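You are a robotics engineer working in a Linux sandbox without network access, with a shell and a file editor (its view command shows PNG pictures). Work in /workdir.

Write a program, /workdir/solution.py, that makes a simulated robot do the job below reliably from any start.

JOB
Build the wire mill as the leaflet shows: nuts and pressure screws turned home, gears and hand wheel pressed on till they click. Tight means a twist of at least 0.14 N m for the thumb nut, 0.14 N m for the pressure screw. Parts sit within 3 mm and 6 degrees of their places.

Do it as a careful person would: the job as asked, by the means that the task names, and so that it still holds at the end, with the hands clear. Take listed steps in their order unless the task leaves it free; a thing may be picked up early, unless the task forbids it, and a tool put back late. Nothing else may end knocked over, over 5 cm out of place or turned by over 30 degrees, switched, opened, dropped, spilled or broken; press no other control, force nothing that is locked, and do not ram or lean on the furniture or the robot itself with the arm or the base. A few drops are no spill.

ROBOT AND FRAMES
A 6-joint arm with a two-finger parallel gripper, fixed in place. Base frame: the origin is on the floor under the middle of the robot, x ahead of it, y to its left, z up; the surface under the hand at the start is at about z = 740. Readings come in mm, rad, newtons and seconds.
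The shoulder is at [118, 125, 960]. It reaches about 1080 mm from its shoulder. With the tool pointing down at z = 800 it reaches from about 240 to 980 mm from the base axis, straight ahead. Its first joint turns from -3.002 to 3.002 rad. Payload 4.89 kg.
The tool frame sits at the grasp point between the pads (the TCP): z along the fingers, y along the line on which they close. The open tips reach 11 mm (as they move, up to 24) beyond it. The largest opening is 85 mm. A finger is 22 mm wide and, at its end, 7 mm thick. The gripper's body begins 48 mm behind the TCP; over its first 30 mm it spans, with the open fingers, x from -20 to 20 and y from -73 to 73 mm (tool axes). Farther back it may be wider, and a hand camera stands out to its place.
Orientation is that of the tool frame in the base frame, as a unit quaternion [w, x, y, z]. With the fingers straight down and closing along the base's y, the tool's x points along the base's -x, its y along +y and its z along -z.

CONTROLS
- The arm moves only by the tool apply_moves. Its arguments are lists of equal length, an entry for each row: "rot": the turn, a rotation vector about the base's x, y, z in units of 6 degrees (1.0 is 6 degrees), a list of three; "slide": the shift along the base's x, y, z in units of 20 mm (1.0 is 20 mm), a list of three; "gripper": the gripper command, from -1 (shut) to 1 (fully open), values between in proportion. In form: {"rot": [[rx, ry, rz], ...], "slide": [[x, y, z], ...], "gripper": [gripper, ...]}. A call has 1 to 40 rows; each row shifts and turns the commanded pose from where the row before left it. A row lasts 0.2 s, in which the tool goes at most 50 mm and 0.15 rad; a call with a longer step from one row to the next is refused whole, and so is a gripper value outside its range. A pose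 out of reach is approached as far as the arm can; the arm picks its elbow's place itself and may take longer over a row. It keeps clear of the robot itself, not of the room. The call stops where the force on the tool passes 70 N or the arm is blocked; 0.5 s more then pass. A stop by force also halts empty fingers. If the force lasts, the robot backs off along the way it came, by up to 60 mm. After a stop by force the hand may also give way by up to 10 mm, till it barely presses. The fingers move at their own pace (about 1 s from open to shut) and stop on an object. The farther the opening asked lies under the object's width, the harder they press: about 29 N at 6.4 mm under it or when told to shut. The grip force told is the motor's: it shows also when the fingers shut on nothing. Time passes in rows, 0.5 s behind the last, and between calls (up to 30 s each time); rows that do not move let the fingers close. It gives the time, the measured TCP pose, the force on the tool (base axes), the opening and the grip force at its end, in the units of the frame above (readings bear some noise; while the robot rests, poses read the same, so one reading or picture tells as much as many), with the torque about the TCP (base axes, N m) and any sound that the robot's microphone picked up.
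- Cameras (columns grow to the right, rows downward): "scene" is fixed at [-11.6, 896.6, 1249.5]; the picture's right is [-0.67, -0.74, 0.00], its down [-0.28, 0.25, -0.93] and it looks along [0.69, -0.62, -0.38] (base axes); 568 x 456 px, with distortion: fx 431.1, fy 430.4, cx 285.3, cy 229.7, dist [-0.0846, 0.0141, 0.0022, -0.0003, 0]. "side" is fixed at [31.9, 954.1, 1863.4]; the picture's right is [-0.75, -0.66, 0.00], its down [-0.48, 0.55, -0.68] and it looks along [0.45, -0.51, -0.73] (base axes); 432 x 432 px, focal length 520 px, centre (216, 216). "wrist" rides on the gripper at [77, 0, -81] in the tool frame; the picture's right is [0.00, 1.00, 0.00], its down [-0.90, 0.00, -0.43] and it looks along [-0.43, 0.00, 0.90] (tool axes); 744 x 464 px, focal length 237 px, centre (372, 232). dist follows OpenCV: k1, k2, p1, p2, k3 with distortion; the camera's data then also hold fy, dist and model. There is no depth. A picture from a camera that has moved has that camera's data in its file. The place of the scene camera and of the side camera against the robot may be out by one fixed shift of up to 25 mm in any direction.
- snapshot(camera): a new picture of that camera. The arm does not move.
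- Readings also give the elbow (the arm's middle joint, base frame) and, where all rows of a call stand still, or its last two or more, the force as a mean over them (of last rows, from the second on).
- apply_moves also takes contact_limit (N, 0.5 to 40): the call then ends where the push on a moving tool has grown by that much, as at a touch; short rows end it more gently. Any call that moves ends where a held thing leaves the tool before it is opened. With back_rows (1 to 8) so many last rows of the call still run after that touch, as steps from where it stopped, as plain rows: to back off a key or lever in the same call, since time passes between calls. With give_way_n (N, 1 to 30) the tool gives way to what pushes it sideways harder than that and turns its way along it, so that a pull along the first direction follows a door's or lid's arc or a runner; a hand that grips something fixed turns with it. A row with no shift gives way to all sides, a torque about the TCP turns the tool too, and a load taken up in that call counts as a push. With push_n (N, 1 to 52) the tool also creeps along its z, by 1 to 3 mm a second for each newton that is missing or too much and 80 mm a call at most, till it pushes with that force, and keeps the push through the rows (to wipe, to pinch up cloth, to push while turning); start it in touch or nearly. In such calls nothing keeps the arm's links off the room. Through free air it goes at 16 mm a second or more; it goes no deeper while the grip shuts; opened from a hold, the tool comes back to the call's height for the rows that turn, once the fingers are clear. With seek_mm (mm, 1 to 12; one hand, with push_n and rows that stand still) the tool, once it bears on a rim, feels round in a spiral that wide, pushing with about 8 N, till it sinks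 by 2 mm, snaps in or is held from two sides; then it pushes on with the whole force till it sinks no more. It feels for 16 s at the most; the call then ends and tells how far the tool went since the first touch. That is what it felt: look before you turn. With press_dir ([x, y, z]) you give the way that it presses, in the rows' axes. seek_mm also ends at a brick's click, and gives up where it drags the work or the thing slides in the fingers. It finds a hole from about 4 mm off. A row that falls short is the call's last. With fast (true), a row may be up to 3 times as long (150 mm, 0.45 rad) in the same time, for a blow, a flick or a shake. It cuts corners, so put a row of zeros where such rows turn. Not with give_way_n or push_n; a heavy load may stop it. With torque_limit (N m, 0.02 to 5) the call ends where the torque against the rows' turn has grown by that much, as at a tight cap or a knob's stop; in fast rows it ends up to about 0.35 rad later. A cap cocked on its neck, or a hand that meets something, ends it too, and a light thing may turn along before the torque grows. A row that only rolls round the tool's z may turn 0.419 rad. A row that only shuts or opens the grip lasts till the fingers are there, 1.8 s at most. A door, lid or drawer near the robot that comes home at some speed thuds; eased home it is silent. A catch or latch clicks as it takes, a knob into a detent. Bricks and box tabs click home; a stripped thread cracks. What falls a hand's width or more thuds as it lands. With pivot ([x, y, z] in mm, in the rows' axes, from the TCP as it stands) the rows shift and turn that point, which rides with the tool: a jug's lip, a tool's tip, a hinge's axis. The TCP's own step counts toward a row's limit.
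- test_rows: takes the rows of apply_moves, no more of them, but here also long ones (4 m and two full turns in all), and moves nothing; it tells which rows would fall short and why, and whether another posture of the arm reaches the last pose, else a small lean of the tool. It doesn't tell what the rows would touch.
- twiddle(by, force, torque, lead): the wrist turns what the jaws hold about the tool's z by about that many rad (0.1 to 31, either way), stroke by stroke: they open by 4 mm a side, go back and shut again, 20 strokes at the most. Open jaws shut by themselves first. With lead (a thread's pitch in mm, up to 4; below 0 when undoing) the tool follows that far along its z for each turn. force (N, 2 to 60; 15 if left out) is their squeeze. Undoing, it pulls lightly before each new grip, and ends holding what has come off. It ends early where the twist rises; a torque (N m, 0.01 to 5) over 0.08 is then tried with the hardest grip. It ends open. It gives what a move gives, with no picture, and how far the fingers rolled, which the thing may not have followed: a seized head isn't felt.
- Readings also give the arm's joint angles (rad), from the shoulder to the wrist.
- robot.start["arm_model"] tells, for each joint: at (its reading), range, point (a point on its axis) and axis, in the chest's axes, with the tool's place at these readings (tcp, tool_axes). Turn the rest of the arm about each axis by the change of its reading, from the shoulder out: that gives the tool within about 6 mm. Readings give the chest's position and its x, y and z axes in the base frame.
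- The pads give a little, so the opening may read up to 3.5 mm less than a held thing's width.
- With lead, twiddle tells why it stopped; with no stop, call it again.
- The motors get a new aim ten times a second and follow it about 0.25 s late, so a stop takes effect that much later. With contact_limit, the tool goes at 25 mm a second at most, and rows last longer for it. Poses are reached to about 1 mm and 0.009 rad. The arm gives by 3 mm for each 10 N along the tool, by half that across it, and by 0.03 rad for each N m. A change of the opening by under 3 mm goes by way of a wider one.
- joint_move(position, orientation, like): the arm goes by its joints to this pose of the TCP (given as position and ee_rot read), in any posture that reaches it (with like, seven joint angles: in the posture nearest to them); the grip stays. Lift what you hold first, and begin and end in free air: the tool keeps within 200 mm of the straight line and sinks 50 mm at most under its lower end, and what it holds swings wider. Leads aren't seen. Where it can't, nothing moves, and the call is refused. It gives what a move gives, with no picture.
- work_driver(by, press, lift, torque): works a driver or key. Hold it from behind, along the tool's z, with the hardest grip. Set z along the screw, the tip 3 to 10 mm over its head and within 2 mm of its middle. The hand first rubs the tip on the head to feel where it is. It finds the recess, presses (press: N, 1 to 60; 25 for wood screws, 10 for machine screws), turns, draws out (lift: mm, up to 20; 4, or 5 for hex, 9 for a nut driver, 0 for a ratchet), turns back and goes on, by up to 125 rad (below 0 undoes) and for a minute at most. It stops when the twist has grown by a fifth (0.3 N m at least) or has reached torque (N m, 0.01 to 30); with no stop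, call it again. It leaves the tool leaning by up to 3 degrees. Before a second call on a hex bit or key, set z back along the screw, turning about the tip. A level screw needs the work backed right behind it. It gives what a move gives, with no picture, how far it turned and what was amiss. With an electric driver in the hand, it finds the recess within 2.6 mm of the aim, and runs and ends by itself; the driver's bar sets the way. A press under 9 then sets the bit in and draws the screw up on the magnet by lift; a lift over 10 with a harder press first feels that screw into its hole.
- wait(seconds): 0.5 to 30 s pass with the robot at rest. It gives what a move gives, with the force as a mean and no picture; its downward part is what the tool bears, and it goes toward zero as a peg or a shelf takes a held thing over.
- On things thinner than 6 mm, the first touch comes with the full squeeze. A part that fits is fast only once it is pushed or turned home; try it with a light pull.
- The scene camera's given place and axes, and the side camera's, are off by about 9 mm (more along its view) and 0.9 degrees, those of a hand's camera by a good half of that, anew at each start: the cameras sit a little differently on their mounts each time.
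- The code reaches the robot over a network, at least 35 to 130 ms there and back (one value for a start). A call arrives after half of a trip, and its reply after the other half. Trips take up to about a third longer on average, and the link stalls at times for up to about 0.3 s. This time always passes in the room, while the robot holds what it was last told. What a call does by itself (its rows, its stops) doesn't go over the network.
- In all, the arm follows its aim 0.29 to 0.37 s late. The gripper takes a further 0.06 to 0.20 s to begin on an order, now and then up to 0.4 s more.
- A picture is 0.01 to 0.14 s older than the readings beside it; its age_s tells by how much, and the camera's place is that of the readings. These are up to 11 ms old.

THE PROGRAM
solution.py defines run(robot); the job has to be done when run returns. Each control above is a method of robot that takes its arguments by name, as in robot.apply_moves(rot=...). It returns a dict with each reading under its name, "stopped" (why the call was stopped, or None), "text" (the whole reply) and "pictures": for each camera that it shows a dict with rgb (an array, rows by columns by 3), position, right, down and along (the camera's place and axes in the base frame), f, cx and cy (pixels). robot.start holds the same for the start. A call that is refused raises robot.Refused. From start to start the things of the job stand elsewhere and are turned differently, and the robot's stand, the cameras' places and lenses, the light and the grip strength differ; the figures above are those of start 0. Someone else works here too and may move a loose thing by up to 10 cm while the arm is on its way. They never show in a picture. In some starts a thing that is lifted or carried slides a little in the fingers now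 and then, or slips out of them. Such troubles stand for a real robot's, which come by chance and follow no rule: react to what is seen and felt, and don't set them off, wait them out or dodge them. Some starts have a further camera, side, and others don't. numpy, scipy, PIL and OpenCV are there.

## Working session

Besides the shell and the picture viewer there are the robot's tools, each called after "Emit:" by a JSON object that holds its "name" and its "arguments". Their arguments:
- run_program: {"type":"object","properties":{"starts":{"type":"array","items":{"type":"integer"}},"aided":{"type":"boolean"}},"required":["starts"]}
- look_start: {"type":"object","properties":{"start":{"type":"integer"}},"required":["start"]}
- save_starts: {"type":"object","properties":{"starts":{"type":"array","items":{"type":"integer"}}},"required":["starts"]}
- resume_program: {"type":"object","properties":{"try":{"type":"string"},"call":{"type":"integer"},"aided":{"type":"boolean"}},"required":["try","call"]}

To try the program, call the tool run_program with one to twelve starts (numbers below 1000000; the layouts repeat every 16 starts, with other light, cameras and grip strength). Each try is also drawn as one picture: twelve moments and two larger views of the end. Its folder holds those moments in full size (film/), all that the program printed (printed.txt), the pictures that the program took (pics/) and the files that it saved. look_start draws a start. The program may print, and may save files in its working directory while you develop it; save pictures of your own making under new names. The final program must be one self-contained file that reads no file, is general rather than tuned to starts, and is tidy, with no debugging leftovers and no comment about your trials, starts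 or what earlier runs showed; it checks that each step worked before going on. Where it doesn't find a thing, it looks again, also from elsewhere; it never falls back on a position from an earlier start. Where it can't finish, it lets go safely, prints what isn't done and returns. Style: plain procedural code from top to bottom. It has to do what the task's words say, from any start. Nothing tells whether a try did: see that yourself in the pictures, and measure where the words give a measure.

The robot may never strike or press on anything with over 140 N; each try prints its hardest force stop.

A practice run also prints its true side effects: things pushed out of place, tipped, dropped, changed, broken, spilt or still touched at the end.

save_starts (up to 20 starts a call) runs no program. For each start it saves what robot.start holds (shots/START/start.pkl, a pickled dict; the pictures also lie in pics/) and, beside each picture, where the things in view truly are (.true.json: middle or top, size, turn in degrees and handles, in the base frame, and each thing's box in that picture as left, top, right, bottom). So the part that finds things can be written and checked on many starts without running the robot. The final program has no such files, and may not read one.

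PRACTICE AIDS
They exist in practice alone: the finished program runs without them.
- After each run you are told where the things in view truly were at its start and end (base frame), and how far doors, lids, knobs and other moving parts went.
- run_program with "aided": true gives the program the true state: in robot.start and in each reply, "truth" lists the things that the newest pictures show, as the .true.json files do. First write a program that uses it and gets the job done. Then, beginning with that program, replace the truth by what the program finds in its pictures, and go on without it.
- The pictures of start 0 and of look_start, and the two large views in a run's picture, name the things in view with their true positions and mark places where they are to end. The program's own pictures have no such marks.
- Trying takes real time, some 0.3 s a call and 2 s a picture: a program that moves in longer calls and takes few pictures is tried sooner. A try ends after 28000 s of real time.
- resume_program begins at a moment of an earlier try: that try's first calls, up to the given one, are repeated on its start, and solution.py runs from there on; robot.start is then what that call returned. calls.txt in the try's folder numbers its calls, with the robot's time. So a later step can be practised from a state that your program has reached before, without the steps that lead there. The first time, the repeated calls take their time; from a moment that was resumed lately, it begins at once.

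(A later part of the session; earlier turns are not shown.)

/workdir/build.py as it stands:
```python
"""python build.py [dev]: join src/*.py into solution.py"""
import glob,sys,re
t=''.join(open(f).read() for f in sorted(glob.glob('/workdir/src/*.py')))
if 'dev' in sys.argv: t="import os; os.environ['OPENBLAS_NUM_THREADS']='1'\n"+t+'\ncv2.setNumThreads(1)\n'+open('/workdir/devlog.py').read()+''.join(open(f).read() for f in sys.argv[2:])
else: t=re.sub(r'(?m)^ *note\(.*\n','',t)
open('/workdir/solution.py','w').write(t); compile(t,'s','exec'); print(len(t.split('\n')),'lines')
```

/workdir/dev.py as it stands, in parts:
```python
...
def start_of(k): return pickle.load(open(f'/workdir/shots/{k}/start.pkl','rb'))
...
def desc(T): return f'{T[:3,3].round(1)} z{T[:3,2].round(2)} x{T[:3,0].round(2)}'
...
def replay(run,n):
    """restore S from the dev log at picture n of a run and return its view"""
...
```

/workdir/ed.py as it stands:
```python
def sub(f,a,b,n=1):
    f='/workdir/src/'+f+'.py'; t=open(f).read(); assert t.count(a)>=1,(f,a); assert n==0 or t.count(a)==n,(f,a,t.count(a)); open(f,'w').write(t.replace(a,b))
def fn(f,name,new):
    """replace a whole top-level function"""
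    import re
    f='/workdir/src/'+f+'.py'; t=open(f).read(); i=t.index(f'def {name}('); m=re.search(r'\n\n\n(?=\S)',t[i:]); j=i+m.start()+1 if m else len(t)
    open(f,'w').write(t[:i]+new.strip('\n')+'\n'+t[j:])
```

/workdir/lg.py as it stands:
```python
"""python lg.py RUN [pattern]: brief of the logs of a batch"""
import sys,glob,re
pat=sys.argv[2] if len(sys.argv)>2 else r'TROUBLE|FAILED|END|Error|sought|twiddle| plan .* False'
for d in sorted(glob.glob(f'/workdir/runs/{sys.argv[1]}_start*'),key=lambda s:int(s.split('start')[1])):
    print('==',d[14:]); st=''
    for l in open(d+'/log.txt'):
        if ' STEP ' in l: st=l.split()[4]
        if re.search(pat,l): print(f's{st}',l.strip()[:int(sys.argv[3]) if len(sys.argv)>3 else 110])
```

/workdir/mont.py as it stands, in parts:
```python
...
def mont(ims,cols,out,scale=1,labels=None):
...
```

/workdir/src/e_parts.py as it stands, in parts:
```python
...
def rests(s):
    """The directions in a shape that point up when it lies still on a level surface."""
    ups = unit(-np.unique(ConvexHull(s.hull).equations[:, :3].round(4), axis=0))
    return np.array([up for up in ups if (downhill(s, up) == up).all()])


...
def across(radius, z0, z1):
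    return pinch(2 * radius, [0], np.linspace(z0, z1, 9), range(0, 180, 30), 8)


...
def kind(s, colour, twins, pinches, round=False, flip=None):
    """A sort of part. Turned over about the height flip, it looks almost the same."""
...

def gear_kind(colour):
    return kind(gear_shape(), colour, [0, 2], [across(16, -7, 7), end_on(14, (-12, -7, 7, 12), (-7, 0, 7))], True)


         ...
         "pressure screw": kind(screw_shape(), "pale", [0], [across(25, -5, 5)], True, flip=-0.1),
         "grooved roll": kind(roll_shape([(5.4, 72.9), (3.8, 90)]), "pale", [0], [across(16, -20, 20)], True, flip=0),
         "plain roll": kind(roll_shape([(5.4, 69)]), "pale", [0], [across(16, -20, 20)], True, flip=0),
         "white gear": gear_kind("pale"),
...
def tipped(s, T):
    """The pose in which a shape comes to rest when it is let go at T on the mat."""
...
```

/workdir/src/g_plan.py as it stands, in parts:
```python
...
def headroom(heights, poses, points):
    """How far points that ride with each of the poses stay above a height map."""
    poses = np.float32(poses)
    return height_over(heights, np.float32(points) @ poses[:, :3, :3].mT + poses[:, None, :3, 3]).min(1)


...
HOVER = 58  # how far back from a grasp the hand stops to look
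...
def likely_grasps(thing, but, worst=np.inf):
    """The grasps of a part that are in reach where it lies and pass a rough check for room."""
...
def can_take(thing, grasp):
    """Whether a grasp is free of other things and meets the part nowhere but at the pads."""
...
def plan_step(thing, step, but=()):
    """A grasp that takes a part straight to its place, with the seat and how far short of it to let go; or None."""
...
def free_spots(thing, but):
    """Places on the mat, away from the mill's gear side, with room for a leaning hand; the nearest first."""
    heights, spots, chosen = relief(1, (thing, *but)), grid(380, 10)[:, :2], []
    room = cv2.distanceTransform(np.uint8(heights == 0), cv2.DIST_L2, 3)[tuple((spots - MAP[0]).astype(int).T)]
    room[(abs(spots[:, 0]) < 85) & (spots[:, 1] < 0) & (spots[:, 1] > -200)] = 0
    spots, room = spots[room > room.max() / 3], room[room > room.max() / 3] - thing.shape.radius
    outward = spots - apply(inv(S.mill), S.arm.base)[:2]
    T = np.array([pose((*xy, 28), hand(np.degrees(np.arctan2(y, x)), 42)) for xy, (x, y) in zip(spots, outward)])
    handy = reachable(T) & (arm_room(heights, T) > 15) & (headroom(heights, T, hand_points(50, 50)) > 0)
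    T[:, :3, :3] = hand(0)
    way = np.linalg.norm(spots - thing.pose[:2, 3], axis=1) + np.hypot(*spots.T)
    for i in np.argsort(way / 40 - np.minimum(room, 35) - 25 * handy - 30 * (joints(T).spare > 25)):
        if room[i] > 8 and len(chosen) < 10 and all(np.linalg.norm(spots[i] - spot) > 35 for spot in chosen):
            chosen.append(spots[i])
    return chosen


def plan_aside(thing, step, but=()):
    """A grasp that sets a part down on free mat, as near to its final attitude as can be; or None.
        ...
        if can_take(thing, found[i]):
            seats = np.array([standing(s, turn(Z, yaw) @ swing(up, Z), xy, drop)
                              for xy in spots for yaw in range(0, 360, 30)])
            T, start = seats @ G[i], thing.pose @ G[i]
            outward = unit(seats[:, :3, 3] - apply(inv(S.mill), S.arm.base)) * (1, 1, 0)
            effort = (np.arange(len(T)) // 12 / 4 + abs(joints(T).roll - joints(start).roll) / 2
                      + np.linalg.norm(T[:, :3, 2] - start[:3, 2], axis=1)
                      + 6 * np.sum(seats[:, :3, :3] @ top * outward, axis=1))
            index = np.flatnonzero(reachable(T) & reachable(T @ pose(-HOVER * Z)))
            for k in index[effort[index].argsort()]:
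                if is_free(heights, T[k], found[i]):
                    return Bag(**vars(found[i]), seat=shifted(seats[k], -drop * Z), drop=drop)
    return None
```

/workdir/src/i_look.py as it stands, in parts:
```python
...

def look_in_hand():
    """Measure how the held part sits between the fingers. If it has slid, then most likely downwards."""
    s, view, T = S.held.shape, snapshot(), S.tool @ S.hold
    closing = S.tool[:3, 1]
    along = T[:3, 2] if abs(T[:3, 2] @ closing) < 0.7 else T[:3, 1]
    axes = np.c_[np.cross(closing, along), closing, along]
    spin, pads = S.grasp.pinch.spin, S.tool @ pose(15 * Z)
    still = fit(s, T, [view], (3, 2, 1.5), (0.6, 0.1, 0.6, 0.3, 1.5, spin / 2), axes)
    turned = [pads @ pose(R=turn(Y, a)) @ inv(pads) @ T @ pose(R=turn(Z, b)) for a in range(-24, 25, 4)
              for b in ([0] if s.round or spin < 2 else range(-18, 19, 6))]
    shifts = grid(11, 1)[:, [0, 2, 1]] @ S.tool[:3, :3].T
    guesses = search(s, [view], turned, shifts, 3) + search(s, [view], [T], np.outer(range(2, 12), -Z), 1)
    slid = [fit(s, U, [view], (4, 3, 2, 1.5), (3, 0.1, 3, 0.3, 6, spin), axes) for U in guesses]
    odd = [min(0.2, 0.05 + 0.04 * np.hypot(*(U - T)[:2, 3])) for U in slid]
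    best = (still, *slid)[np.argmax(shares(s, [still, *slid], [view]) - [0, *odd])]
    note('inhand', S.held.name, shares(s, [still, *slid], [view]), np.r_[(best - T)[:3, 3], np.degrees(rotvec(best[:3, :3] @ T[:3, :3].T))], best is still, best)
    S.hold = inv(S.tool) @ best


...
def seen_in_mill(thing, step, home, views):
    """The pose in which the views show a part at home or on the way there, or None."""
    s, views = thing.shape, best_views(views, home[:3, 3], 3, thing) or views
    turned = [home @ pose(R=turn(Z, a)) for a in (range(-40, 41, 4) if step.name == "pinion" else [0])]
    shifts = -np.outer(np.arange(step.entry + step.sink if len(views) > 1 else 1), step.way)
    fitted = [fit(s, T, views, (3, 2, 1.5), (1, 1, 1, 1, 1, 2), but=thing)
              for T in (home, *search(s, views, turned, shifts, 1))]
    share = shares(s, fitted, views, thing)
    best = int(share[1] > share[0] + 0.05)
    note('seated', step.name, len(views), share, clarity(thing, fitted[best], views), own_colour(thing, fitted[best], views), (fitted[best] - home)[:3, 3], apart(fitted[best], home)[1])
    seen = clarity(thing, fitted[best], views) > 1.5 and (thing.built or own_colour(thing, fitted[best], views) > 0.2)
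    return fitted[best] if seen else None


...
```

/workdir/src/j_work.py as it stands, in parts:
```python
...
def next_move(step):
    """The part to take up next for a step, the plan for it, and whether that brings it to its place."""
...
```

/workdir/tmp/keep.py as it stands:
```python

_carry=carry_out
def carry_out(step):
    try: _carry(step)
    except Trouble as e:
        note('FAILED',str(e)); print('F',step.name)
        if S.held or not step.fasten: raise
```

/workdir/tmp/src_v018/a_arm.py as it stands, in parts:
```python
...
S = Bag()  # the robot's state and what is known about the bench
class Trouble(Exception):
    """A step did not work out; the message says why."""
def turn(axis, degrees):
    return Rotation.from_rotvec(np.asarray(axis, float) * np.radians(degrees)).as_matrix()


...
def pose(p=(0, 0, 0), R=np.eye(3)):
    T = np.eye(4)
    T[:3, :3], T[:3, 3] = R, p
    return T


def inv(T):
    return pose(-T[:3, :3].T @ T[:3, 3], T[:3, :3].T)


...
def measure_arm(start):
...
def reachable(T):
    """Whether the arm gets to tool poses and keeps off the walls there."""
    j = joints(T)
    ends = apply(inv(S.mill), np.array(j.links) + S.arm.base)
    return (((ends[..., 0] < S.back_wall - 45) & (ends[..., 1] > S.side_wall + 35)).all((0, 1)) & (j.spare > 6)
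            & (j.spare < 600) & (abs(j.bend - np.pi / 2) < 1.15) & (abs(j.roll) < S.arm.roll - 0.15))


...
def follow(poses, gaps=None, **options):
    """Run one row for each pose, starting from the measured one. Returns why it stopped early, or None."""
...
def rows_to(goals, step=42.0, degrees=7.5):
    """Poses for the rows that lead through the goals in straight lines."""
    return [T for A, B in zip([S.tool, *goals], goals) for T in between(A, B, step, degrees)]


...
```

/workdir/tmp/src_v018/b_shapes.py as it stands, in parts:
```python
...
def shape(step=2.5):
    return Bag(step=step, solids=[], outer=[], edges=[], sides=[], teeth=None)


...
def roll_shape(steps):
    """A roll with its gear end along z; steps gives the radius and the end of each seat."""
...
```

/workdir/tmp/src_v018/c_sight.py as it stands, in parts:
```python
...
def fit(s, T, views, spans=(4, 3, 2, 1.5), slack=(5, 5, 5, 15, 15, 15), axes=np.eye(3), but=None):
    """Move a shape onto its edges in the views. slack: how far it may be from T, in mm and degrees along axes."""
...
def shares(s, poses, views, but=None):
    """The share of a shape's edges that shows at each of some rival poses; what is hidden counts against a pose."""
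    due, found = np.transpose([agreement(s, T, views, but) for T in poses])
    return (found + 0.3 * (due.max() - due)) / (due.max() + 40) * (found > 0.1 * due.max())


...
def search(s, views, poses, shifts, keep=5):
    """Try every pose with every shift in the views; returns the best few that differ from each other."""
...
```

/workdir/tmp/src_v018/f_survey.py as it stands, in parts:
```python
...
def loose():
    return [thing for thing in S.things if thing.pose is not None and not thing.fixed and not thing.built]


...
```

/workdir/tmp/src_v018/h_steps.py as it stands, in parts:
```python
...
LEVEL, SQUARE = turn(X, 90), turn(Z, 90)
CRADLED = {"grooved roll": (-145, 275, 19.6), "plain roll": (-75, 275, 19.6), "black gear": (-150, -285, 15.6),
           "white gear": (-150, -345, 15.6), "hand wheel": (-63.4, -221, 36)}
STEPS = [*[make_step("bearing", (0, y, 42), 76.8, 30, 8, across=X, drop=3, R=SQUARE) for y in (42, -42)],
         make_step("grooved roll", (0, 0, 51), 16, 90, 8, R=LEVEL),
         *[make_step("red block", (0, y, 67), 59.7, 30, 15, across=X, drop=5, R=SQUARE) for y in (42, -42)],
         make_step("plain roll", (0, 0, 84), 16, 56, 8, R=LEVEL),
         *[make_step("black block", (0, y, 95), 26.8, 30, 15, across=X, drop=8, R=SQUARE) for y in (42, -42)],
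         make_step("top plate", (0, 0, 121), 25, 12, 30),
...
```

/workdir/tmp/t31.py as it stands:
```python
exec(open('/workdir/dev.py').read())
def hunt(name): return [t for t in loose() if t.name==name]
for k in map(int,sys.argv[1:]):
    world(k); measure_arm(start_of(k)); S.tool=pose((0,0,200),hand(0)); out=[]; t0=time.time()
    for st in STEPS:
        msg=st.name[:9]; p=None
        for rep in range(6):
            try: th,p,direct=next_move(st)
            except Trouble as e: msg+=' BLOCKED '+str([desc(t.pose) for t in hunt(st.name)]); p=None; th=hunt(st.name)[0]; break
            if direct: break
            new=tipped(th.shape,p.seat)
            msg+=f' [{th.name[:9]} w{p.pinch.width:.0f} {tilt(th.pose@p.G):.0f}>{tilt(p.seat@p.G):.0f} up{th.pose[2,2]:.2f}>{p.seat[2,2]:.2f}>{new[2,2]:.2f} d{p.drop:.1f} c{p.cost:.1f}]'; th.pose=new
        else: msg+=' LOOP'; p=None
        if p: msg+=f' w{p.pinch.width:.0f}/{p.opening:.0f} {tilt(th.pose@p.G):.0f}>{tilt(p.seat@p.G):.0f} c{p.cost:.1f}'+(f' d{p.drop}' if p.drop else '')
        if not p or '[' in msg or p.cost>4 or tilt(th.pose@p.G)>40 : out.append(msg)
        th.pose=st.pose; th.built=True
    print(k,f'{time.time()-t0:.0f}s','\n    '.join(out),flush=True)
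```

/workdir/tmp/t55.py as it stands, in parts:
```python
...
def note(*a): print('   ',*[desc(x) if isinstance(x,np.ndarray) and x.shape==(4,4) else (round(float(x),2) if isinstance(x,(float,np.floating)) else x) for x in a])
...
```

```bash
cd /workdir && cat > tmp/e1.py <<'E'
from ed import *
sub('i_look','''def look_in_hand():''','''def spun(thing, T, views):
    """The pose at T with the pinion's bar set right, of which its round body tells nothing."""
    if thing.name != "pinion":
        return T
    turned = [fit(thing.shape, T @ pose(R=turn(Z, a)), views, (3, 2, 1.5), (0.3, 0.3, 0.3, 0.3, 0.3, 2), but=thing)
              for a in range(-40, 41, 5)]
    return turned[shares(thing.shape, turned, views, thing).argmax()]


def look_in_hand():''')
sub('i_look','S.hold = inv(S.tool) @ best','S.hold = inv(S.tool) @ spun(S.held, best, [view])')
sub('i_look','''    turned = [home @ pose(R=turn(Z, a)) for a in (range(-40, 41, 4) if step.name == "pinion" else [0])]
''','')
sub('i_look','''    fitted = [fit(s, T, views, (3, 2, 1.5), (1, 1, 1, 1, 1, 2), but=thing)
              for T in (home, *search(s, views, turned, shifts, 1))]''','''    fitted = [spun(thing, fit(s, T, views, (3, 2, 1.5), (1, 1, 1, 1, 1, 2), but=thing), views)
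              for T in (home, *search(s, views, [home], shifts, 1))]''')
E
PYTHONPATH=. python tmp/e1.py; grep -n "s2 \|^[0-9].*#\(9[0-9]\|1[0-2][0-9]\) " runs/020_start68/log.txt | cut -c1-220 | head -50; cat tmp/t54.py
```

```text
exec(open('/workdir/dev.py').read())
measure_arm(start_of(51%16))
v=replay('018_start51',101); th=[t for t in S.things if t.name=='thumb nut' and not t.built][0]
print(desc(th.pose)); T=S.tool@pose(58*Z)
print(caught([T@pose(-b*Z) for b in (0,6,10)],spikes(),29,22,3), len(built()))
t=time.time(); p=plan_aside(th,STEPS[10]); print(time.time()-t, p and (desc(th.pose@p.G),p.opening,p.cost,desc(p.seat)))
def hunt(name): return [t for t in loose() if t.name==name]
f=likely_grasps(th,()); print(len(f)); ok=[g for g in f if can_take(th,g)]; print(len(ok))
for g in sorted(ok,key=lambda g:g.cost)[:5]: print(desc(th.pose@g.G),g.cost,g.opening)
print(len(free_spots(th,())))
try:
    a,p,d=next_move(STEPS[10]); print(a.name,d,desc(a.pose@p.G))
except Trouble as e: print(e)
```

```bash
cd /workdir && sed -n '/DROP grooved/,$p' runs/020_start68/log.txt | cut -c1-220 | head -40; cat > tmp/t61.py <<'E'
exec(open('/workdir/dev.py').read())
measure_arm(start_of(68%16))
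ims=[]
for n in (26,27,28):
    v=replay('020_start68',n); ims.append(v.rgb[::-1,::-1,::-1])
mont(ims,2,'tmp/o.png')
E
python tmp/t61.py
```

```text
 179.6 #94 p25 DROP grooved roll 4 13 <[-78.7,148.3,118.4] z[-0.0,-0.0,-1.0] x[-0.0,1.0,-0.0]>
 179.6 #94 p25 TROUBLE the grooved roll slipped out of the fingers
 188.9 #102 p28 there black block 1 2.52 0.91 0.54
 188.9 #102 p28 there thumb nut 3 2.20 0.98 0.39
 188.9 #102 p28 there thumb nut 2 2.46 0.99 0.74
 188.9 #102 p28 find grooved roll 0.50 0 0.78 <[-101.1,212.6,16.0] z[0.01,-1.0,-0.0] x[0.02,0.0,1.0]>
 188.9 #102 p28 find pinion 0.13 1.60 0.49 <[-200.9,29.8,19.6] z[0.13,-0.92,0.36] x[-0.12,0.35,0.93]>
 188.9 #102 p28 find pinion 0.14 1.60 0.31 <[-204.3,30.2,12.6] z[0.97,-0.12,-0.22] x[0.17,0.96,0.21]>
 188.9 #102 p28 find pinion 0.14 1.60 0.30 <[-211.5,27.8,13.5] z[-0.68,0.04,0.73] x[0.72,-0.11,0.68]>
 188.9 #102 p28 TROUBLE there is no way to grasp the grooved roll
 217.0 #109 p31 there plain roll 2 1.79 0.50 0.50
 217.0 #109 p31 there black block 1 2.43 0.96 0.97
 217.0 #109 p31 there top plate 2 2.78 0.93 0.90
 217.0 #109 p31 there thumb nut 3 2.70 1.00 0.32
 217.0 #109 p31 find grooved roll 0.04 0 0.70 <[-101.3,217.4,9.4] z[-0.03,-0.99,-0.1] x[0.99,-0.04,0.13]>
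 217.0 #109 p31 find grooved roll 0.04 0 0.69 <[-101.3,217.4,9.4] z[-0.03,-0.99,-0.1] x[0.99,-0.04,0.13]>
 217.0 #109 p31 find grooved roll 0.04 0 0.66 <[-101.3,217.4,9.4] z[-0.03,-0.99,-0.1] x[0.99,-0.04,0.13]>
 217.0 #109 p31 find grooved roll 0.04 0 0.58 <[-101.3,217.4,9.4] z[-0.03,-0.99,-0.1] x[0.99,-0.04,0.13]>
 217.0 #109 p31 find grooved roll 0.04 0 0.53 <[-101.3,217.4,9.4] z[-0.03,-0.99,-0.1] x[0.99,-0.04,0.13]>
 217.0 #109 p31 find grooved roll 0.04 0 0.49 <[-101.3,217.4,9.4] z[-0.03,-0.99,-0.1] x[0.99,-0.04,0.13]>
 217.0 #109 p31 find grooved roll 0.04 0 0.43 <[-101.3,217.4,9.4] z[-0.03,-0.99,-0.1] x[0.99,-0.04,0.13]>
 217.0 #109 p31 find grooved roll 0.04 0 0.41 <[-101.3,217.4,9.4] z[-0.03,-0.99,-0.1] x[0.99,-0.04,0.13]>
 217.0 #109 p31 find pinion 0.27 1.60 0.37 <[-201.9,29.6,21.6] z[-0.84,0.0,0.55] x[0.54,0.18,0.82]>
 252.2 #115 p34 there plain roll 3 1.78 0.81 0.61
 252.2 #115 p34 there black block 2 2.38 1.00 1.21
 252.2 #115 p34 there top plate 3 2.84 0.80 1.04
 252.2 #115 p34 there thumb nut 3 2.62 0.96 0.85
 252.2 #115 p34 find grooved roll 0.59 0 0.86 <[-100.9,213.0,16.0] z[-0.01,1.0,0.0] x[0.34,0.0,0.94]>
 252.2 #115 p34 find pinion 0.21 1.60 0.38 <[-206.5,32.4,22.0] z[-0.95,0.0,0.31] x[0.25,-0.61,0.75]>
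 252.2 #115 p34 find pinion 0.13 1.60 0.30 <[-201.5,22.6,8.3] z[0.51,0.78,0.36] x[0.25,-0.54,0.81]>
 252.2 #115 p34 find pinion 0.12 1.60 0.28 <[-197.2,48.5,20.3] z[0.29,0.89,0.36] x[0.38,-0.45,0.81]>
 252.2 #115 p34 TROUBLE there is no way to grasp the grooved roll
 284.6 #122 p37 there plain roll 3 2.06 0.85 0.65
 284.6 #122 p37 there top plate 3 2.77 0.81 0.72
 284.6 #122 p37 there thumb nut 2 2.66 0.97 0.68
 284.6 #122 p37 find grooved roll 0.38 0 0.85 <[-100.6,212.9,15.9] z[0.01,-1.0,-0.0] x[0.21,0.0,0.98]>
 284.6 #122 p37 find grooved roll 0.00 1.28 0.26 <[-85.6,242.6,15.8] z[-0.18,-0.98,0.0] x[0.16,-0.03,0.99]>
 284.6 #122 p37 find pinion 0.14 1.60 0.26 <[-192.4,51.5,20.4] z[0.12,0.92,0.37] x[0.43,-0.38,0.82]>
 284.6 #122 p37 find grooved roll 0.01 1.28 0.25 <[-100.5,207.6,4.0] z[0.04,-1.0,0.0] x[-0.99,-0.04,0.1]>
 284.6 #122 p37 TROUBLE there is no way to grasp the grooved roll
```

View /workdir/tmp/o.png

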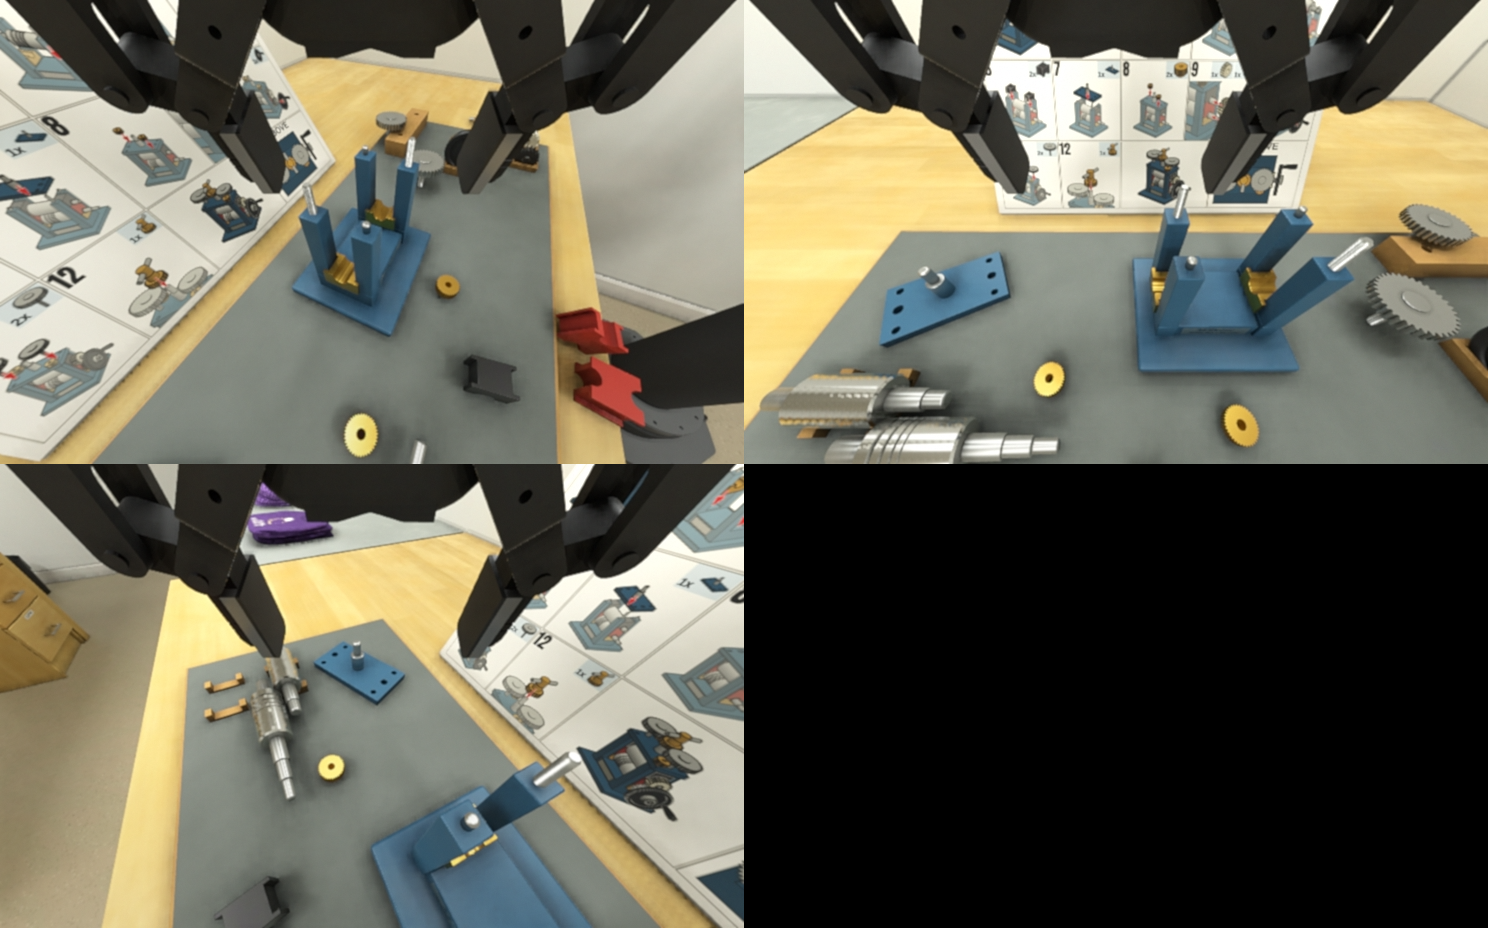

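```bash
cd /workdir && grep -n "def roll_shape" -A14 src/b_shapes.py; cat > tmp/t61.py <<'E'
exec(open('/workdir/dev.py').read())
measure_arm(start_of(68%16))
v=replay('020_start68',29)
for t in S.things:
    if t.pose is not None: print(t.name,desc(t.pose))
g=[t for t in S.things if t.name=='grooved roll'][0]; g.pose=pose((-101.1,212.6,16),LEVEL)
pl=[t for t in S.things if t.name=='plain roll'][0]
nuts=[t for t in loose() if t.name=='thumb nut']
for but in ((),[pl],nuts,[pl]+nuts):
    f=likely_grasps(g,but); ok=[x for x in f if can_take(g,x)]; print([t.name for t in but],len(f),len(ok), bool(plan_step(g,STEPS[2],but)), bool(plan_aside(g,STEPS[2],but)))
    for x in sorted(ok,key=lambda x:x.cost)[:3]: print('   ',desc(g.pose@x.G),x.cost,x.opening)
for but in ((),[g]):
    f=likely_grasps(pl,but); ok=[x for x in f if can_take(pl,x)]; print('plain',len(f),len(ok), bool(plan_aside(pl,STEPS[5],but)))
E
python tmp/t61.py
```

```text
181:def roll_shape(steps):
182-    """A roll with its gear end along z; steps gives the radius and the end of each seat."""
183-    s, z = shape(3.5), 54.5
184-    rod(s, 16, -29, 29)
185-    rod(s, 7, -54.5, -29)
186-    rod(s, 7, 29, z)
187-    for r, end in steps:
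188-        rod(s, r, z, end)
189-        z = end
190-    return s
191-
192-
193-def gear_shape():
194-    s = shape()
195-    toothed(s, 18, 15, 17.9, -7, 7)
frame [0. 0. 0.] z[0. 0. 1.] x[1. 0. 0.]
holder [  55. -290.    0.] z[0. 0. 1.] x[1. 0. 0.]
holder [ -50. -330.    0.] z[0. 0. 1.] x[1. 0. 0.]
holder [-150. -285.    0.] z[0. 0. 1.] x[1. 0. 0.]
holder [-150. -345.    0.] z[0. 0. 1.] x[1. 0. 0.]
holder [ -63. -221.    0.] z[0. 0. 1.] x[1. 0. 0.]
holder [-145.  251.    0.] z[0. 0. 1.] x[1. 0. 0.]
holder [-145.  299.    0.] z[0. 0. 1.] x[1. 0. 0.]
holder [-75. 251.   0.] z[0. 0. 1.] x[1. 0. 0.]
holder [-75. 299.   0.] z[0. 0. 1.] x[1. 0. 0.]
leaflet [146.  38. -12.] z[0. 0. 1.] x[1. 0. 0.]
bearing [ 0. 42. 42.] z[0. 0. 1.] x[0. 1. 0.]
bearing [  0. -42.  42.] z[0. 0. 1.] x[0. 1. 0.]
red block [-229.4   27.1   -0.7] z[-0.99  0.11  0.  ] x[0. 0. 1.]
red block [-215.1  -13.5   11.2] z[-0.37  0.01  0.93] x[-0.    1.   -0.01]
plain roll [-75.  275.   19.6] z[ 0. -1.  0.] x[1. 0. 0.]
black block [-138.    63.3   11.4] z[-0. -0.  1.] x[-0.18  0.98  0.  ]
black block [-149.9 -403.6   -0.6] z[-0.  0.  1.] x[-0.68  0.73 -0.  ]
top plate [ 14.2 252.   10. ] z[-0.  0.  1.] x[0.9  0.44 0.  ]
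thumb nut [-60.7 136.    8.3] z[-0.06 -0.01  1.  ] x[ 0.21 -0.98  0.  ]
thumb nut [-89.3  -3.7   6.9] z[0. 0. 1.] x[ 1. -0. -0.]
white gear [-150.  -345.    15.6] z[ 0. -1.  0.] x[1. 0. 0.]
black gear [-150.  -285.    15.6] z[ 0. -1.  0.] x[1. 0. 0.]
hand wheel [ -63.4 -221.    36. ] z[ 0. -1.  0.] x[1. 0. 0.]
pressure screw [ -12.  -160.3   40.2] z[-0.  0.  1.] x[1.   0.02 0.  ]
pressure screw [  80.2 -262.    40.2] z[-0. -0.  1.] x[0.99 0.11 0.  ]
pinion [ -65.6 -431.9    0.6] z[-0.07 -0.97 -0.22] x[-0.98  0.02  0.21]
[] 10 0 False False
['plain roll'] 2557 2341 True False
    [-101.1  212.6   25.8] z[ 0. -0. -1.] x[ 0. -1.  0.] 1.236183461368787 47
    [-101.1  214.1   27.2] z[ 0.   -0.13 -0.99] x[ 0.   -0.99  0.13] 1.2695543118777186 47
    [-101.1  215.5   26.9] z[ 0.   -0.26 -0.97] x[ 0.   -0.97  0.26] 1.2963896611944163 47
['thumb nut', 'thumb nut'] 10 0 False False
['plain roll', 'thumb nut', 'thumb nut'] 2557 2341 True False
    [-101.1  212.6   25.8] z[ 0. -0. -1.] x[ 0. -1.  0.] 1.236183461368787 47
    [-101.1  214.1   27.2] z[ 0.   -0.13 -0.99] x[ 0.   -0.99  0.13] 1.2695543118777186 47
    [-101.1  215.5   26.9] z[ 0.   -0.26 -0.97] x[ 0.   -0.97  0.26] 1.2963896611944163 47
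plain 757 88 False
plain 2345 1852 False
```

```bash
cd /workdir && cat > tmp/e1.py <<'E'
from ed import *
sub('e_parts','''def gear_kind(colour):''','''def roll_kind(seats):
    return kind(roll_shape(seats), "pale", [0], [across(16, *zs) for zs in ((-20, 20), (2, 28), (-28, -2))], True, 0)


def gear_kind(colour):''')
sub('e_parts','''kind(roll_shape([(5.4, 72.9), (3.8, 90)]), "pale", [0], [across(16, -20, 20)], True, flip=0)''','roll_kind([(5.4, 72.9), (3.8, 90)])')
sub('e_parts','''kind(roll_shape([(5.4, 69)]), "pale", [0], [across(16, -20, 20)], True, flip=0)''','roll_kind([(5.4, 69)])')
E
PYTHONPATH=. python tmp/e1.py; cat >> tmp/t61.py <<'E'
c=time.process_time(); p=plan_step(g,STEPS[2]); print(time.process_time()-c, p and (desc(g.pose@p.G),p.cost,p.opening))
g.pose=pose(CRADLED['grooved roll'],LEVEL)
for t,s in ((g,STEPS[2]),(pl,STEPS[5])):
    c=time.process_time(); p=plan_step(t,s); print(time.process_time()-c, p and (desc(t.pose@p.G),p.cost,p.opening))
E
python tmp/t61.py | tail -22
```

```text
pinion [ -65.6 -431.9    0.6] z[-0.07 -0.97 -0.22] x[-0.98  0.02  0.21]
[] 676 288 False False
    [-101.1  189.6   25.8] z[ 0. -0. -1.] x[ 0. -1.  0.] 2.7899872025832133 47
    [-101.1  189.6   27.3] z[ 0. -0. -1.] x[ 0. -1.  0.] 2.8640612766456126 47
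    [-101.1  191.6   25.8] z[ 0. -0. -1.] x[ 0. -1.  0.] 2.934276865910797 39
['plain roll'] 7723 6911 True False
    [-101.1  212.6   25.8] z[ 0. -0. -1.] x[ 0. -1.  0.] 1.236183461368787 47
    [-101.1  214.1   27.2] z[ 0.   -0.13 -0.99] x[ 0.   -0.99  0.13] 1.2695543118777186 47
    [-101.1  215.5   26.9] z[ 0.   -0.26 -0.97] x[ 0.   -0.97  0.26] 1.2963896611944163 47
['thumb nut', 'thumb nut'] 676 288 False False
    [-101.1  189.6   25.8] z[ 0. -0. -1.] x[ 0. -1.  0.] 2.7899872025832133 47
    [-101.1  189.6   27.3] z[ 0. -0. -1.] x[ 0. -1.  0.] 2.8640612766456126 47
    [-101.1  191.6   25.8] z[ 0. -0. -1.] x[ 0. -1.  0.] 2.934276865910797 39
['plain roll', 'thumb nut', 'thumb nut'] 7723 6911 True False
    [-101.1  212.6   25.8] z[ 0. -0. -1.] x[ 0. -1.  0.] 1.236183461368787 47
    [-101.1  214.1   27.2] z[ 0.   -0.13 -0.99] x[ 0.   -0.99  0.13] 1.2695543118777186 47
    [-101.1  215.5   26.9] z[ 0.   -0.26 -0.97] x[ 0.   -0.97  0.26] 1.2963896611944163 47
plain 2540 739 False
plain 5348 3520 False
1.223499168999993 None
1.602298532000006 ('[-145.   275.    24.9] z[ 0. -0. -1.] x[ 0. -1.  0.]', np.float64(1.0803297364885733), 47)
1.3398512010000019 ('[-75.  275.   29.4] z[ 0. -0. -1.] x[ 0. -1.  0.]', np.float64(1.1563459826288118), 47)
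```

```bash
cd /workdir && cat > tmp/e1.py <<'E'
from ed import *
sub('g_plan','room[room > room.max() / 3] - thing.shape.radius','room[room > room.max() / 3] - min(thing.shape.radius, 60)')
sub('g_plan','''            index = np.flatnonzero(reachable(T) & reachable(T @ pose(-HOVER * Z)))
            for k''','''            index = np.flatnonzero(reachable(T) & reachable(T @ pose(-HOVER * Z))
                                   & (headroom(heights, seats, s.skin[::9]) > -2))
            for k''')
E
PYTHONPATH=. python tmp/e1.py; cat > tmp/t61.py <<'E'
exec(open('/workdir/dev.py').read())
measure_arm(start_of(68%16))
v=replay('020_start68',29)
g=[t for t in S.things if t.name=='grooved roll'][0]; g.pose=pose((-101.1,212.6,16),LEVEL)
print(g.shape.rests.round(2)); print(free_spots(g,()))
def hunt(name): return [t for t in loose() if t.name==name]
c=time.process_time()
a,p,d=next_move(STEPS[2]); print(a.name,d,desc(a.pose@p.G),desc(p.seat),p.drop,desc(tipped(a.shape,p.seat)),time.process_time()-c)
a.pose=tipped(a.shape,p.seat)
a,p,d=next_move(STEPS[2]); print(a.name,d,desc(a.pose@p.G),desc(p.seat),time.process_time()-c)
E
python tmp/t61.py | tail -42
```

```text
[[ 0.98  0.17  0.  ]
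 [ 0.98 -0.17 -0.  ]
 [ 0.87  0.5   0.  ]
 [ 0.87 -0.5   0.  ]
 [ 0.64  0.77 -0.  ]
 [ 0.64 -0.77  0.  ]
 [ 0.34  0.94 -0.  ]
 [ 0.34 -0.94 -0.  ]
 [ 0.    1.    0.  ]
 [ 0.   -0.    1.  ]
 [-0.    0.   -1.  ]
 [-0.   -1.   -0.  ]
 [-0.34  0.94  0.  ]
 [-0.34 -0.94  0.  ]
 [-0.64  0.77 -0.  ]
 [-0.64 -0.77 -0.  ]
 [-0.87  0.5   0.  ]
 [-0.87 -0.5  -0.  ]
 [-0.98  0.17 -0.  ]
 [-0.98 -0.17  0.  ]]
[array([-110, -120]), array([-120,  -80])]
plain roll False [-75.  287.7  36.8] z[ 0.    0.13 -0.99] x[ 0.   -0.99 -0.13] [-110.  -120.    15.8] z[-0.5  -0.87  0.  ] x[ 0.87 -0.5   0.  ] 0.0 [-110.  -120.    15.8] z[-0.5  -0.87  0.  ] x[ 0.87 -0.5   0.  ] 14.468937384999998
grooved roll True [-101.1  212.6   25.8] z[ 0. -0. -1.] x[ 0. -1.  0.] [ 0.  0. 51.] z[ 0. -1.  0.] x[1. 0. 0.] 15.995142102
```

```bash
cd /workdir && cat tmp/drop.py; python tmp/t31.py 0 5 9 2>&1 | tail -30; python build.py dev tmp/keep.py tmp/drop.py; wc -l solution.py
```

```text
_rng=np.random.default_rng(); _go=go; _dropped=set()
_P={'pressure screw':.6,'pinion':.6,'hand wheel':.5,'white gear':.4,'black gear':.4,'thumb nut':.3,'top plate':.3,'grooved roll':.3,'plain roll':.3}
def go(*goals, step=42.0, degrees=7.5):
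    if S.held and step==48 and id(S.held) not in _dropped:
        _dropped.add(id(S.held))
        if _rng.random()<_P.get(S.held.name,.15):
            path=rows_to(goals,step,degrees); k=int(_rng.integers(1,max(2,len(path)-3)))
            follow(path[:k+4],[S.asked]*k+[min(85,S.gap+12)]*len(path[k:k+4]))
            note('DROP',S.held.name,k,len(path),path[min(k+1,len(path)-1)])
            raise Trouble(f"the {S.held.name} slipped out of the fingers")
    _go(*goals,step=step,degrees=degrees)
0 45s bearing [bearing w23 11>23 up0.84>1.00>1.00 d0.0 c2.1] w23/38 0>0 c1.5 d2.5
    thumb nut [thumb nut w22 38>31 up0.00>0.93>1.00 d0.9 c2.7] w22/37 0>0 c1.2
    black gea w32/50 38>38 c4.1 d10.0
5 71s bearing [bearing w34 0>0 up1.00>1.00>1.00 d0.0 c1.1] w23/38 0>0 c1.5 d2.5
    red block [red block w34 30>38 up0.00>-0.93>-1.00 d0.0 c2.0] w23/38 0>0 c1.5 d2.5
    black blo [black blo w23 14>16 up0.92>0.93>1.00 d0.0 c1.1] w23/38 0>0 c1.5 d7.5
    black gea w32/50 38>38 c4.1 d10.0
9 84s red block [red block w23 23>46 up-0.00>0.93>1.00 d0.0 c1.3] w23/38 0>0 c1.5 d2.5
    thumb nut [thumb nut w22 0>0 up-0.00>0.00>0.00 d0.0 c1.8] [thumb nut w22 30>38 up0.00>0.93>1.00 d0.8 c2.4] w22/37 0>0 c1.2
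    black gea w32/50 38>38 c4.1 d10.0
    hand whee [pressure  w50 0>0 up1.00>1.00>1.00 d0.0 c0.9] w72/85 7>7 c1.6
    pinion [pinion w30 3>2 up-0.21>-0.22>-0.22 d0.0 c1.8] [pinion w56 43>38 up-0.22>0.93>1.00 d0.0 c3.6] w56/74 0>0 c1.6
2166 lines
2165 solution.py
```

```bash
cd /workdir && cat > tmp/drop2.py <<'E'

_go=go; _dropped=set(); _confirm=confirm
def go(*goals, step=42.0, degrees=7.5):
    if S.held and step==48 and id(S.held) not in _dropped and 'roll' in S.held.name:
        _dropped.add(id(S.held))
        if S.held.name=='grooved roll':
            path=rows_to(goals,step,degrees); k=min(4,len(path)-4)
            follow(path[:k+4],[S.asked]*k+[min(85,S.gap+12)]*len(path[k:k+4]))
            note('DROP',S.held.name,k,len(path),path[min(k+1,len(path)-1)])
            raise Trouble(f"the {S.held.name} slipped out of the fingers")
    _go(*goals,step=step,degrees=degrees)
def confirm(thing):
    ok=_confirm(thing)
    if ok and thing.name=='pinion' and thing.pose[2,2]>.99: thing.pose=thing.pose@pose(R=turn(Z,12))
    return ok
E
python build.py dev tmp/keep.py tmp/drop2.py
```

```text
2169 lines
```

Emit:
{"name": "run_program", "arguments": {"starts": [68,64], "aided": true}}

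```text
start 68: the program ran to its end; ended at 1196 s after 580 calls; force stops 0; side effects: none; picture: runs/021_start68/film.png
truly, at the start (base frame, mm): bronze bearing middle [563.0, 632.0, 756.0], turned 117.0 degrees; bronze bearing middle [566.0, 295.0, 756.0], turned 97.0 degrees; red spring block middle [556.0, 336.0, 762.0], turned -90.0 degrees; red spring block middle [542.0, 377.0, 751.0], turned -166.0 degrees; black pressure block middle [633.0, 413.0, 763.0], turned 100.0 degrees; black pressure block middle [621.0, -54.0, 751.0], turned -47.0 degrees; grooved roll middle [626.0, 607.0, 772.0], turned 0.0 degrees; plain roll middle [696.0, 617.0, 772.0], turned 0.0 degrees; top plate middle [785.0, 602.0, 777.0], turned -64.0 degrees; brass pinion middle [706.0, -82.0, 753.0], turned -45.0 degrees; black steel gear middle [621.0, 65.0, 767.0], turned 0.0 degrees; white nylon gear middle [621.0, 5.0, 767.0], turned 0.0 degrees; hand wheel middle [708.0, 113.0, 788.0], turned 180.0 degrees; thumb nut middle [710.0, 486.0, 759.0], turned -37.0 degrees; pressure screw middle [851.0, 88.0, 775.0], turned -108.0 degrees; thumb nut middle [682.0, 346.0, 759.0], turned -14.0 degrees
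truly, at the end (base frame, mm): bronze bearing middle [770.0, 392.0, 794.0], turned 90.0 degrees; bronze bearing middle [771.0, 308.0, 794.0], turned 90.0 degrees; red spring block middle [770.0, 392.0, 819.0], turned -90.0 degrees; red spring block middle [770.0, 308.0, 819.0], turned 90.0 degrees; black pressure block middle [770.0, 392.0, 847.0], turned 90.0 degrees; black pressure block middle [770.0, 308.0, 847.0], turned -90.0 degrees; grooved roll middle [771.0, 333.0, 803.0], turned -180.0 degrees; plain roll middle [770.0, 343.0, 836.0], turned 1.0 degrees; top plate middle [771.0, 349.0, 888.0], turned -90.0 degrees; brass pinion middle [771.0, 349.0, 914.0], turned 94.0 degrees; black steel gear middle [771.0, 289.0, 803.0], turned 0.0 degrees; white nylon gear middle [770.0, 288.0, 835.0], turned 1.0 degrees; hand wheel middle [771.0, 255.0, 803.0], turned 180.0 degrees; thumb nut middle [791.0, 392.0, 880.0], turned -46.0 degrees; pressure screw middle [771.0, 307.0, 882.0], turned -166.0 degrees; thumb nut middle [749.0, 308.0, 880.0], turned -20.0 degrees

start 64: the program ran to its end; ended at 1128 s after 569 calls; force stops 0; side effects: none; picture: runs/021_start64/film.png
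truly, at the start (base frame, mm): bronze bearing middle [564.0, 223.0, 756.0], turned 124.0 degrees; bronze bearing middle [883.0, 219.0, 757.0], turned -81.0 degrees; red spring block middle [688.0, 196.0, 768.0], turned -138.0 degrees; red spring block middle [784.0, -50.0, 756.0], turned -91.0 degrees; black pressure block middle [745.0, 216.0, 763.0], turned -60.0 degrees; black pressure block middle [890.0, 93.0, 758.0], turned 96.0 degrees; grooved roll middle [626.0, 607.0, 772.0], turned 0.0 degrees; plain roll middle [696.0, 618.0, 772.0], turned 0.0 degrees; top plate middle [833.0, 680.0, 777.0], turned 131.0 degrees; brass pinion middle [599.0, -51.0, 759.0], turned -137.0 degrees; black steel gear middle [621.0, 65.0, 767.0], turned 0.0 degrees; white nylon gear middle [621.0, 5.0, 767.0], turned 0.0 degrees; hand wheel middle [708.0, 113.0, 788.0], turned 180.0 degrees; thumb nut middle [677.0, 423.0, 759.0], turned 119.0 degrees; pressure screw middle [854.0, 153.0, 775.0], turned 122.0 degrees; thumb nut middle [563.0, 359.0, 751.0], turned -90.0 degrees
truly, at the end (base frame, mm): bronze bearing middle [772.0, 393.0, 794.0], turned 90.0 degrees; bronze bearing middle [772.0, 308.0, 794.0], turned -90.0 degrees; red spring block middle [772.0, 393.0, 819.0], turned -90.0 degrees; red spring block middle [772.0, 308.0, 819.0], turned -91.0 degrees; black pressure block middle [772.0, 393.0, 847.0], turned -90.0 degrees; black pressure block middle [772.0, 308.0, 847.0], turned 89.0 degrees; grooved roll middle [772.0, 333.0, 803.0], turned 0.0 degrees; plain roll middle [772.0, 344.0, 836.0], turned 0.0 degrees; top plate middle [771.0, 351.0, 888.0], turned 90.0 degrees; brass pinion middle [771.0, 351.0, 914.0], turned -90.0 degrees; black steel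 gear middle [772.0, 289.0, 803.0], turned 0.0 degrees; white nylon gear middle [772.0, 289.0, 836.0], turned 0.0 degrees; hand wheel middle [772.0, 255.0, 803.0], turned 179.0 degrees; thumb nut middle [792.0, 392.0, 880.0], turned 115.0 degrees; pressure screw middle [771.0, 393.0, 882.0], turned 108.0 degrees; thumb nut middle [750.0, 308.0, 880.0], turned -136.0 degrees
```

```bash
cd /workdir && python lg.py 021 'DROP|TROUBLE|FAILED|CRASH|bumped|roll|pinion' 220 | grep -v "there\|find pinion"
```

```text
== 021_start64
s2 160.7 #86 p24 STEP 2 grooved roll
s2 160.7 #86 p24 plan grooved roll True 32 47 1.12 0.00 0.00 0.00 <[-145.0,275.0,19.6] z[0.0,-1.0,0.0] x[1.0,0.0,0.0]>
s2 166.2 #88 p25 confirm grooved roll 0.54 [0.54,0.45] 2.24 0.92 0.21 False <[-144.8,275.1,19.6] z[0.0,-1.0,-0.0] x[1.0,0.0,-0.0]>
s2 173.1 #93 p25 gripped grooved roll 32 31.50 [0.0,-0.19,0.17]
s2 176.9 #95 p25 DROP grooved roll 4 13 <[-77.6,148.5,118.4] z[-0.0,-0.0,-1.0] x[-0.0,1.0,-0.0]>
s2 176.9 #95 p25 TROUBLE the grooved roll slipped out of the fingers
s2 186.1 #103 p28 find grooved roll 0.69 0 0.79 <[-105.1,197.4,15.8] z[0.01,-1.0,0.0] x[0.21,0.0,0.98]>
s2 186.1 #103 p28 plan grooved roll True 32 47 1.60 0.00 0.00 0.00 <[-105.1,197.4,15.8] z[0.01,-1.0,0.0] x[1.0,0.01,-0.0]>
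s2 194.3 #105 p29 confirm grooved roll 0.67 [0.67,0.49] 2.54 0.90 0.49 False <[-104.8,197.5,15.8] z[0.01,-1.0,0.0] x[1.0,0.01,-0.0]>
s2 200.4 #109 p29 gripped grooved roll 32 31.50 [-0.33,0.15,-0.21]
s2 204.7 #112 p30 inhand grooved roll [0.69,0.53,0.38,0.43,0.68] [0.17,-0.03,-0.8,-0.1,0.15,0.05] True <[0.3,-0.0,158.5] z[0.01,-1.0,-0.0] x[1.0,0.01,0.0]>
s2 220.6 #122 p31 seated grooved roll 1 [0.67,0.67] 2.56 0.58 [0.1,-1.2,-0.9] 0.64
s5 290.8 #166 p37 STEP 5 plain roll
s5 290.8 #166 p37 plan plain roll True 32 47 0.99 0.00 0.00 0.00 <[-75.0,275.0,19.6] z[0.0,-1.0,0.0] x[1.0,0.0,0.0]>
s5 296.4 #168 p38 confirm plain roll 0.67 [0.65,0.57] 2.56 0.96 0.39 False <[-75.1,274.6,19.6] z[-0.0,-1.0,0.0] x[1.0,-0.0,0.0]>
s5 302.8 #171 p38 gripped plain roll 32 30.80 [0.13,-0.53,0.07]
s5 307.4 #174 p39 inhand plain roll [0.64,0.46,0.42,0.32,0.56] [0.31,0.24,-0.23,-0.83,0.79,0.05] True <[-1.9,-2.8,156.7] z[-0.0,-1.0,0.02] x[1.0,-0.0,-0.01]>
s5 321.0 #184 p40 seated plain roll 1 [0.69,0.69] 2.62 0.62 [0.08,-0.62,-0.64] 0.84
s16 1095.5 #551 p69 STEP 16 pinion
s16 1095.5 #551 p69 plan pinion True 17 35 1.26 0.00 0.00 0.00 <[-171.9,-400.7,6.0] z[-0.0,0.0,1.0] x[-0.69,0.73,-0.0]>
s16 1101.4 #553 p70 confirm pinion 0.54 [0.54] 2.81 0.82 0.70 False <[-171.7,-401.3,6.0] z[-0.0,0.0,1.0] x[-0.69,0.73,-0.0]>
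s16 1107.1 #557 p70 gripped pinion 17 17.90 [0.07,-0.17,-0.29]
s16 1112.9 #560 p71 inhand pinion [0.41,0.37,0.42,0.35,0.4] [-0.1,0.0,-0.4,-0.1,-0.1,1.4] True <[-1.9,-2.4,189.1] z[-0.0,-0.0,1.0] x[-1.0,-0.03,-0.0]>
s16 1125.3 #568 p72 seated pinion 1 [0.58,0.58] 2.89 0.52 [-0.26,0.56,0.03] 0.87
== 021_start68
s2 162.5 #85 p24 STEP 2 grooved roll
s2 162.5 #85 p24 plan grooved roll True 32 47 1.07 0.00 0.00 0.00 <[-145.0,275.0,19.6] z[0.0,-1.0,0.0] x[1.0,0.0,0.0]>
s2 168.5 #87 p25 confirm grooved roll 0.51 [0.47,0.41] 2.04 0.97 0.40 False <[-144.9,275.2,19.6] z[-0.0,-1.0,0.0] x[1.0,-0.0,-0.0]>
s2 175.4 #91 p25 gripped grooved roll 32 30.70 [-0.47,0.3,-0.02]
s2 179.3 #93 p25 DROP grooved roll 4 13 <[-78.4,147.6,118.4] z[0.0,0.0,-1.0] x[0.0,-1.0,-0.0]>
s2 179.3 #93 p25 TROUBLE the grooved roll slipped out of the fingers
s2 188.9 #101 p28 find grooved roll 0.54 0 0.78 <[-100.9,203.3,15.9] z[0.01,-1.0,0.0] x[0.13,0.0,0.99]>
s2 188.9 #101 p28 plan grooved roll True 32 47 1.62 0.00 0.00 0.00 <[-100.9,203.3,15.9] z[0.01,-1.0,0.0] x[1.0,0.01,-0.0]>
s2 203.5 #103 p29 confirm grooved roll 0.41 [0.41,0.33] 1.75 0.96 0.63 False <[-101.0,203.0,15.9] z[0.02,-1.0,-0.0] x[1.0,0.02,-0.0]>
s2 211.2 #109 p29 gripped grooved roll 32 31.30 [-0.55,-0.36,0.74]
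s2 215.5 #112 p30 inhand grooved roll [0.49,0.46,0.31,0.27,0.51] [-0.16,-0.15,-1.01,-0.53,-0.21,0.17] True <[0.1,-0.5,157.8] z[0.01,-1.0,0.01] x[1.0,0.01,0.01]>
s2 229.4 #120 p31 seated grooved roll 1 [0.53,0.53] 2.09 0.46 [0.5,0.26,0.34] 0.09
s5 350.4 #179 p43 STEP 5 plain roll
s5 350.4 #179 p43 plan plain roll True 32 47 1.14 0.00 0.00 0.00 <[-75.0,275.0,19.6] z[0.0,-1.0,0.0] x[1.0,0.0,0.0]>
s5 356.0 #181 p44 confirm plain roll 0.51 [0.51,0.46] 2.03 0.96 0.52 False <[-74.6,275.1,19.6] z[-0.0,-1.0,0.0] x[1.0,-0.0,-0.0]>
s5 364.7 #187 p44 gripped plain roll 32 31.30 [0.72,0.31,0.68]
s5 369.2 #190 p45 inhand plain roll [0.45,0.45,0.26,0.24,0.5] [-0.0,-0.4,0.9,-0.8,-1.3,-0.3] True <[1.0,-0.9,157.1] z[-0.0,-1.0,0.01] x[1.0,-0.0,0.03]>
s5 379.3 #197 p46 seated plain roll 1 [0.48,0.48] 1.93 0.63 [-0.2,0.1,1.0] 0.21
s16 1100.1 #536 p73 STEP 16 pinion
s16 1100.1 #536 p73 plan pinion False 30 40 4.78 2.38 30.42 53.00 <[-65.4,-432.0,0.6] z[-0.07,-0.97,-0.22] x[-0.98,0.02,0.21]>
s16 1106.4 #538 p74 confirm pinion 0.42 [0.41] 1.95 0.90 1.22 False <[-64.5,-431.3,0.6] z[-0.07,-0.97,-0.22] x[-0.98,0.02,0.21]>
s16 1111.8 #542 p74 gripped pinion 30 30.20 [0.05,-0.27,-0.22]
s16 1117.5 #545 p75 inhand pinion [0.53,0.57,0.32,0.5,0.55] [-0.1,-0.0,-0.3,-1.1,-1.9,-0.1] True <[-90.7,-129.2,46.2] z[0.29,-0.17,0.94] x[-0.5,-0.87,-0.01]>
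s16 1124.0 #549 p75 plan pinion True 17 35 1.13 0.00 0.00 0.00 <[-96.8,-126.1,18.0] z[-0.0,0.0,1.0] x[-0.5,-0.87,0.0]>
s16 1130.1 #551 p76 confirm pinion 0.21 [0.52] 1.10 0.76 1.35 False <[-98.0,-125.6,18.0] z[-0.0,0.0,1.0] x[-0.5,-0.87,0.0]>
s16 1137.3 #557 p79 plan pinion True 17 35 1.08 0.00 0.00 0.00 <[-100.3,-124.6,18.0] z[0.0,-0.0,1.0] x[0.43,0.9,-0.0]>
s16 1148.8 #559 p80 confirm pinion 0.43 [0.37] 2.33 0.84 2.33 False <[-100.6,-124.6,18.0] z[0.0,0.0,1.0] x[0.49,0.87,-0.0]>
s16 1154.4 #563 p80 gripped pinion 17 17.70 [0.38,-0.34,0.21]
s16 1165.8 #567 p81 inhand pinion [0.34,0.49,0.41,0.27,0.33] [-1.2,0.1,-0.8,-0.4,1.8,-17.0] False <[-0.9,-0.5,189.7] z[0.03,0.0,1.0] x[0.95,-0.3,-0.03]>
s16 1193.2 #579 p82 seated pinion 1 [0.53,0.53] 2.48 0.47 [0.3,-1.0,1.0] 4.39
```

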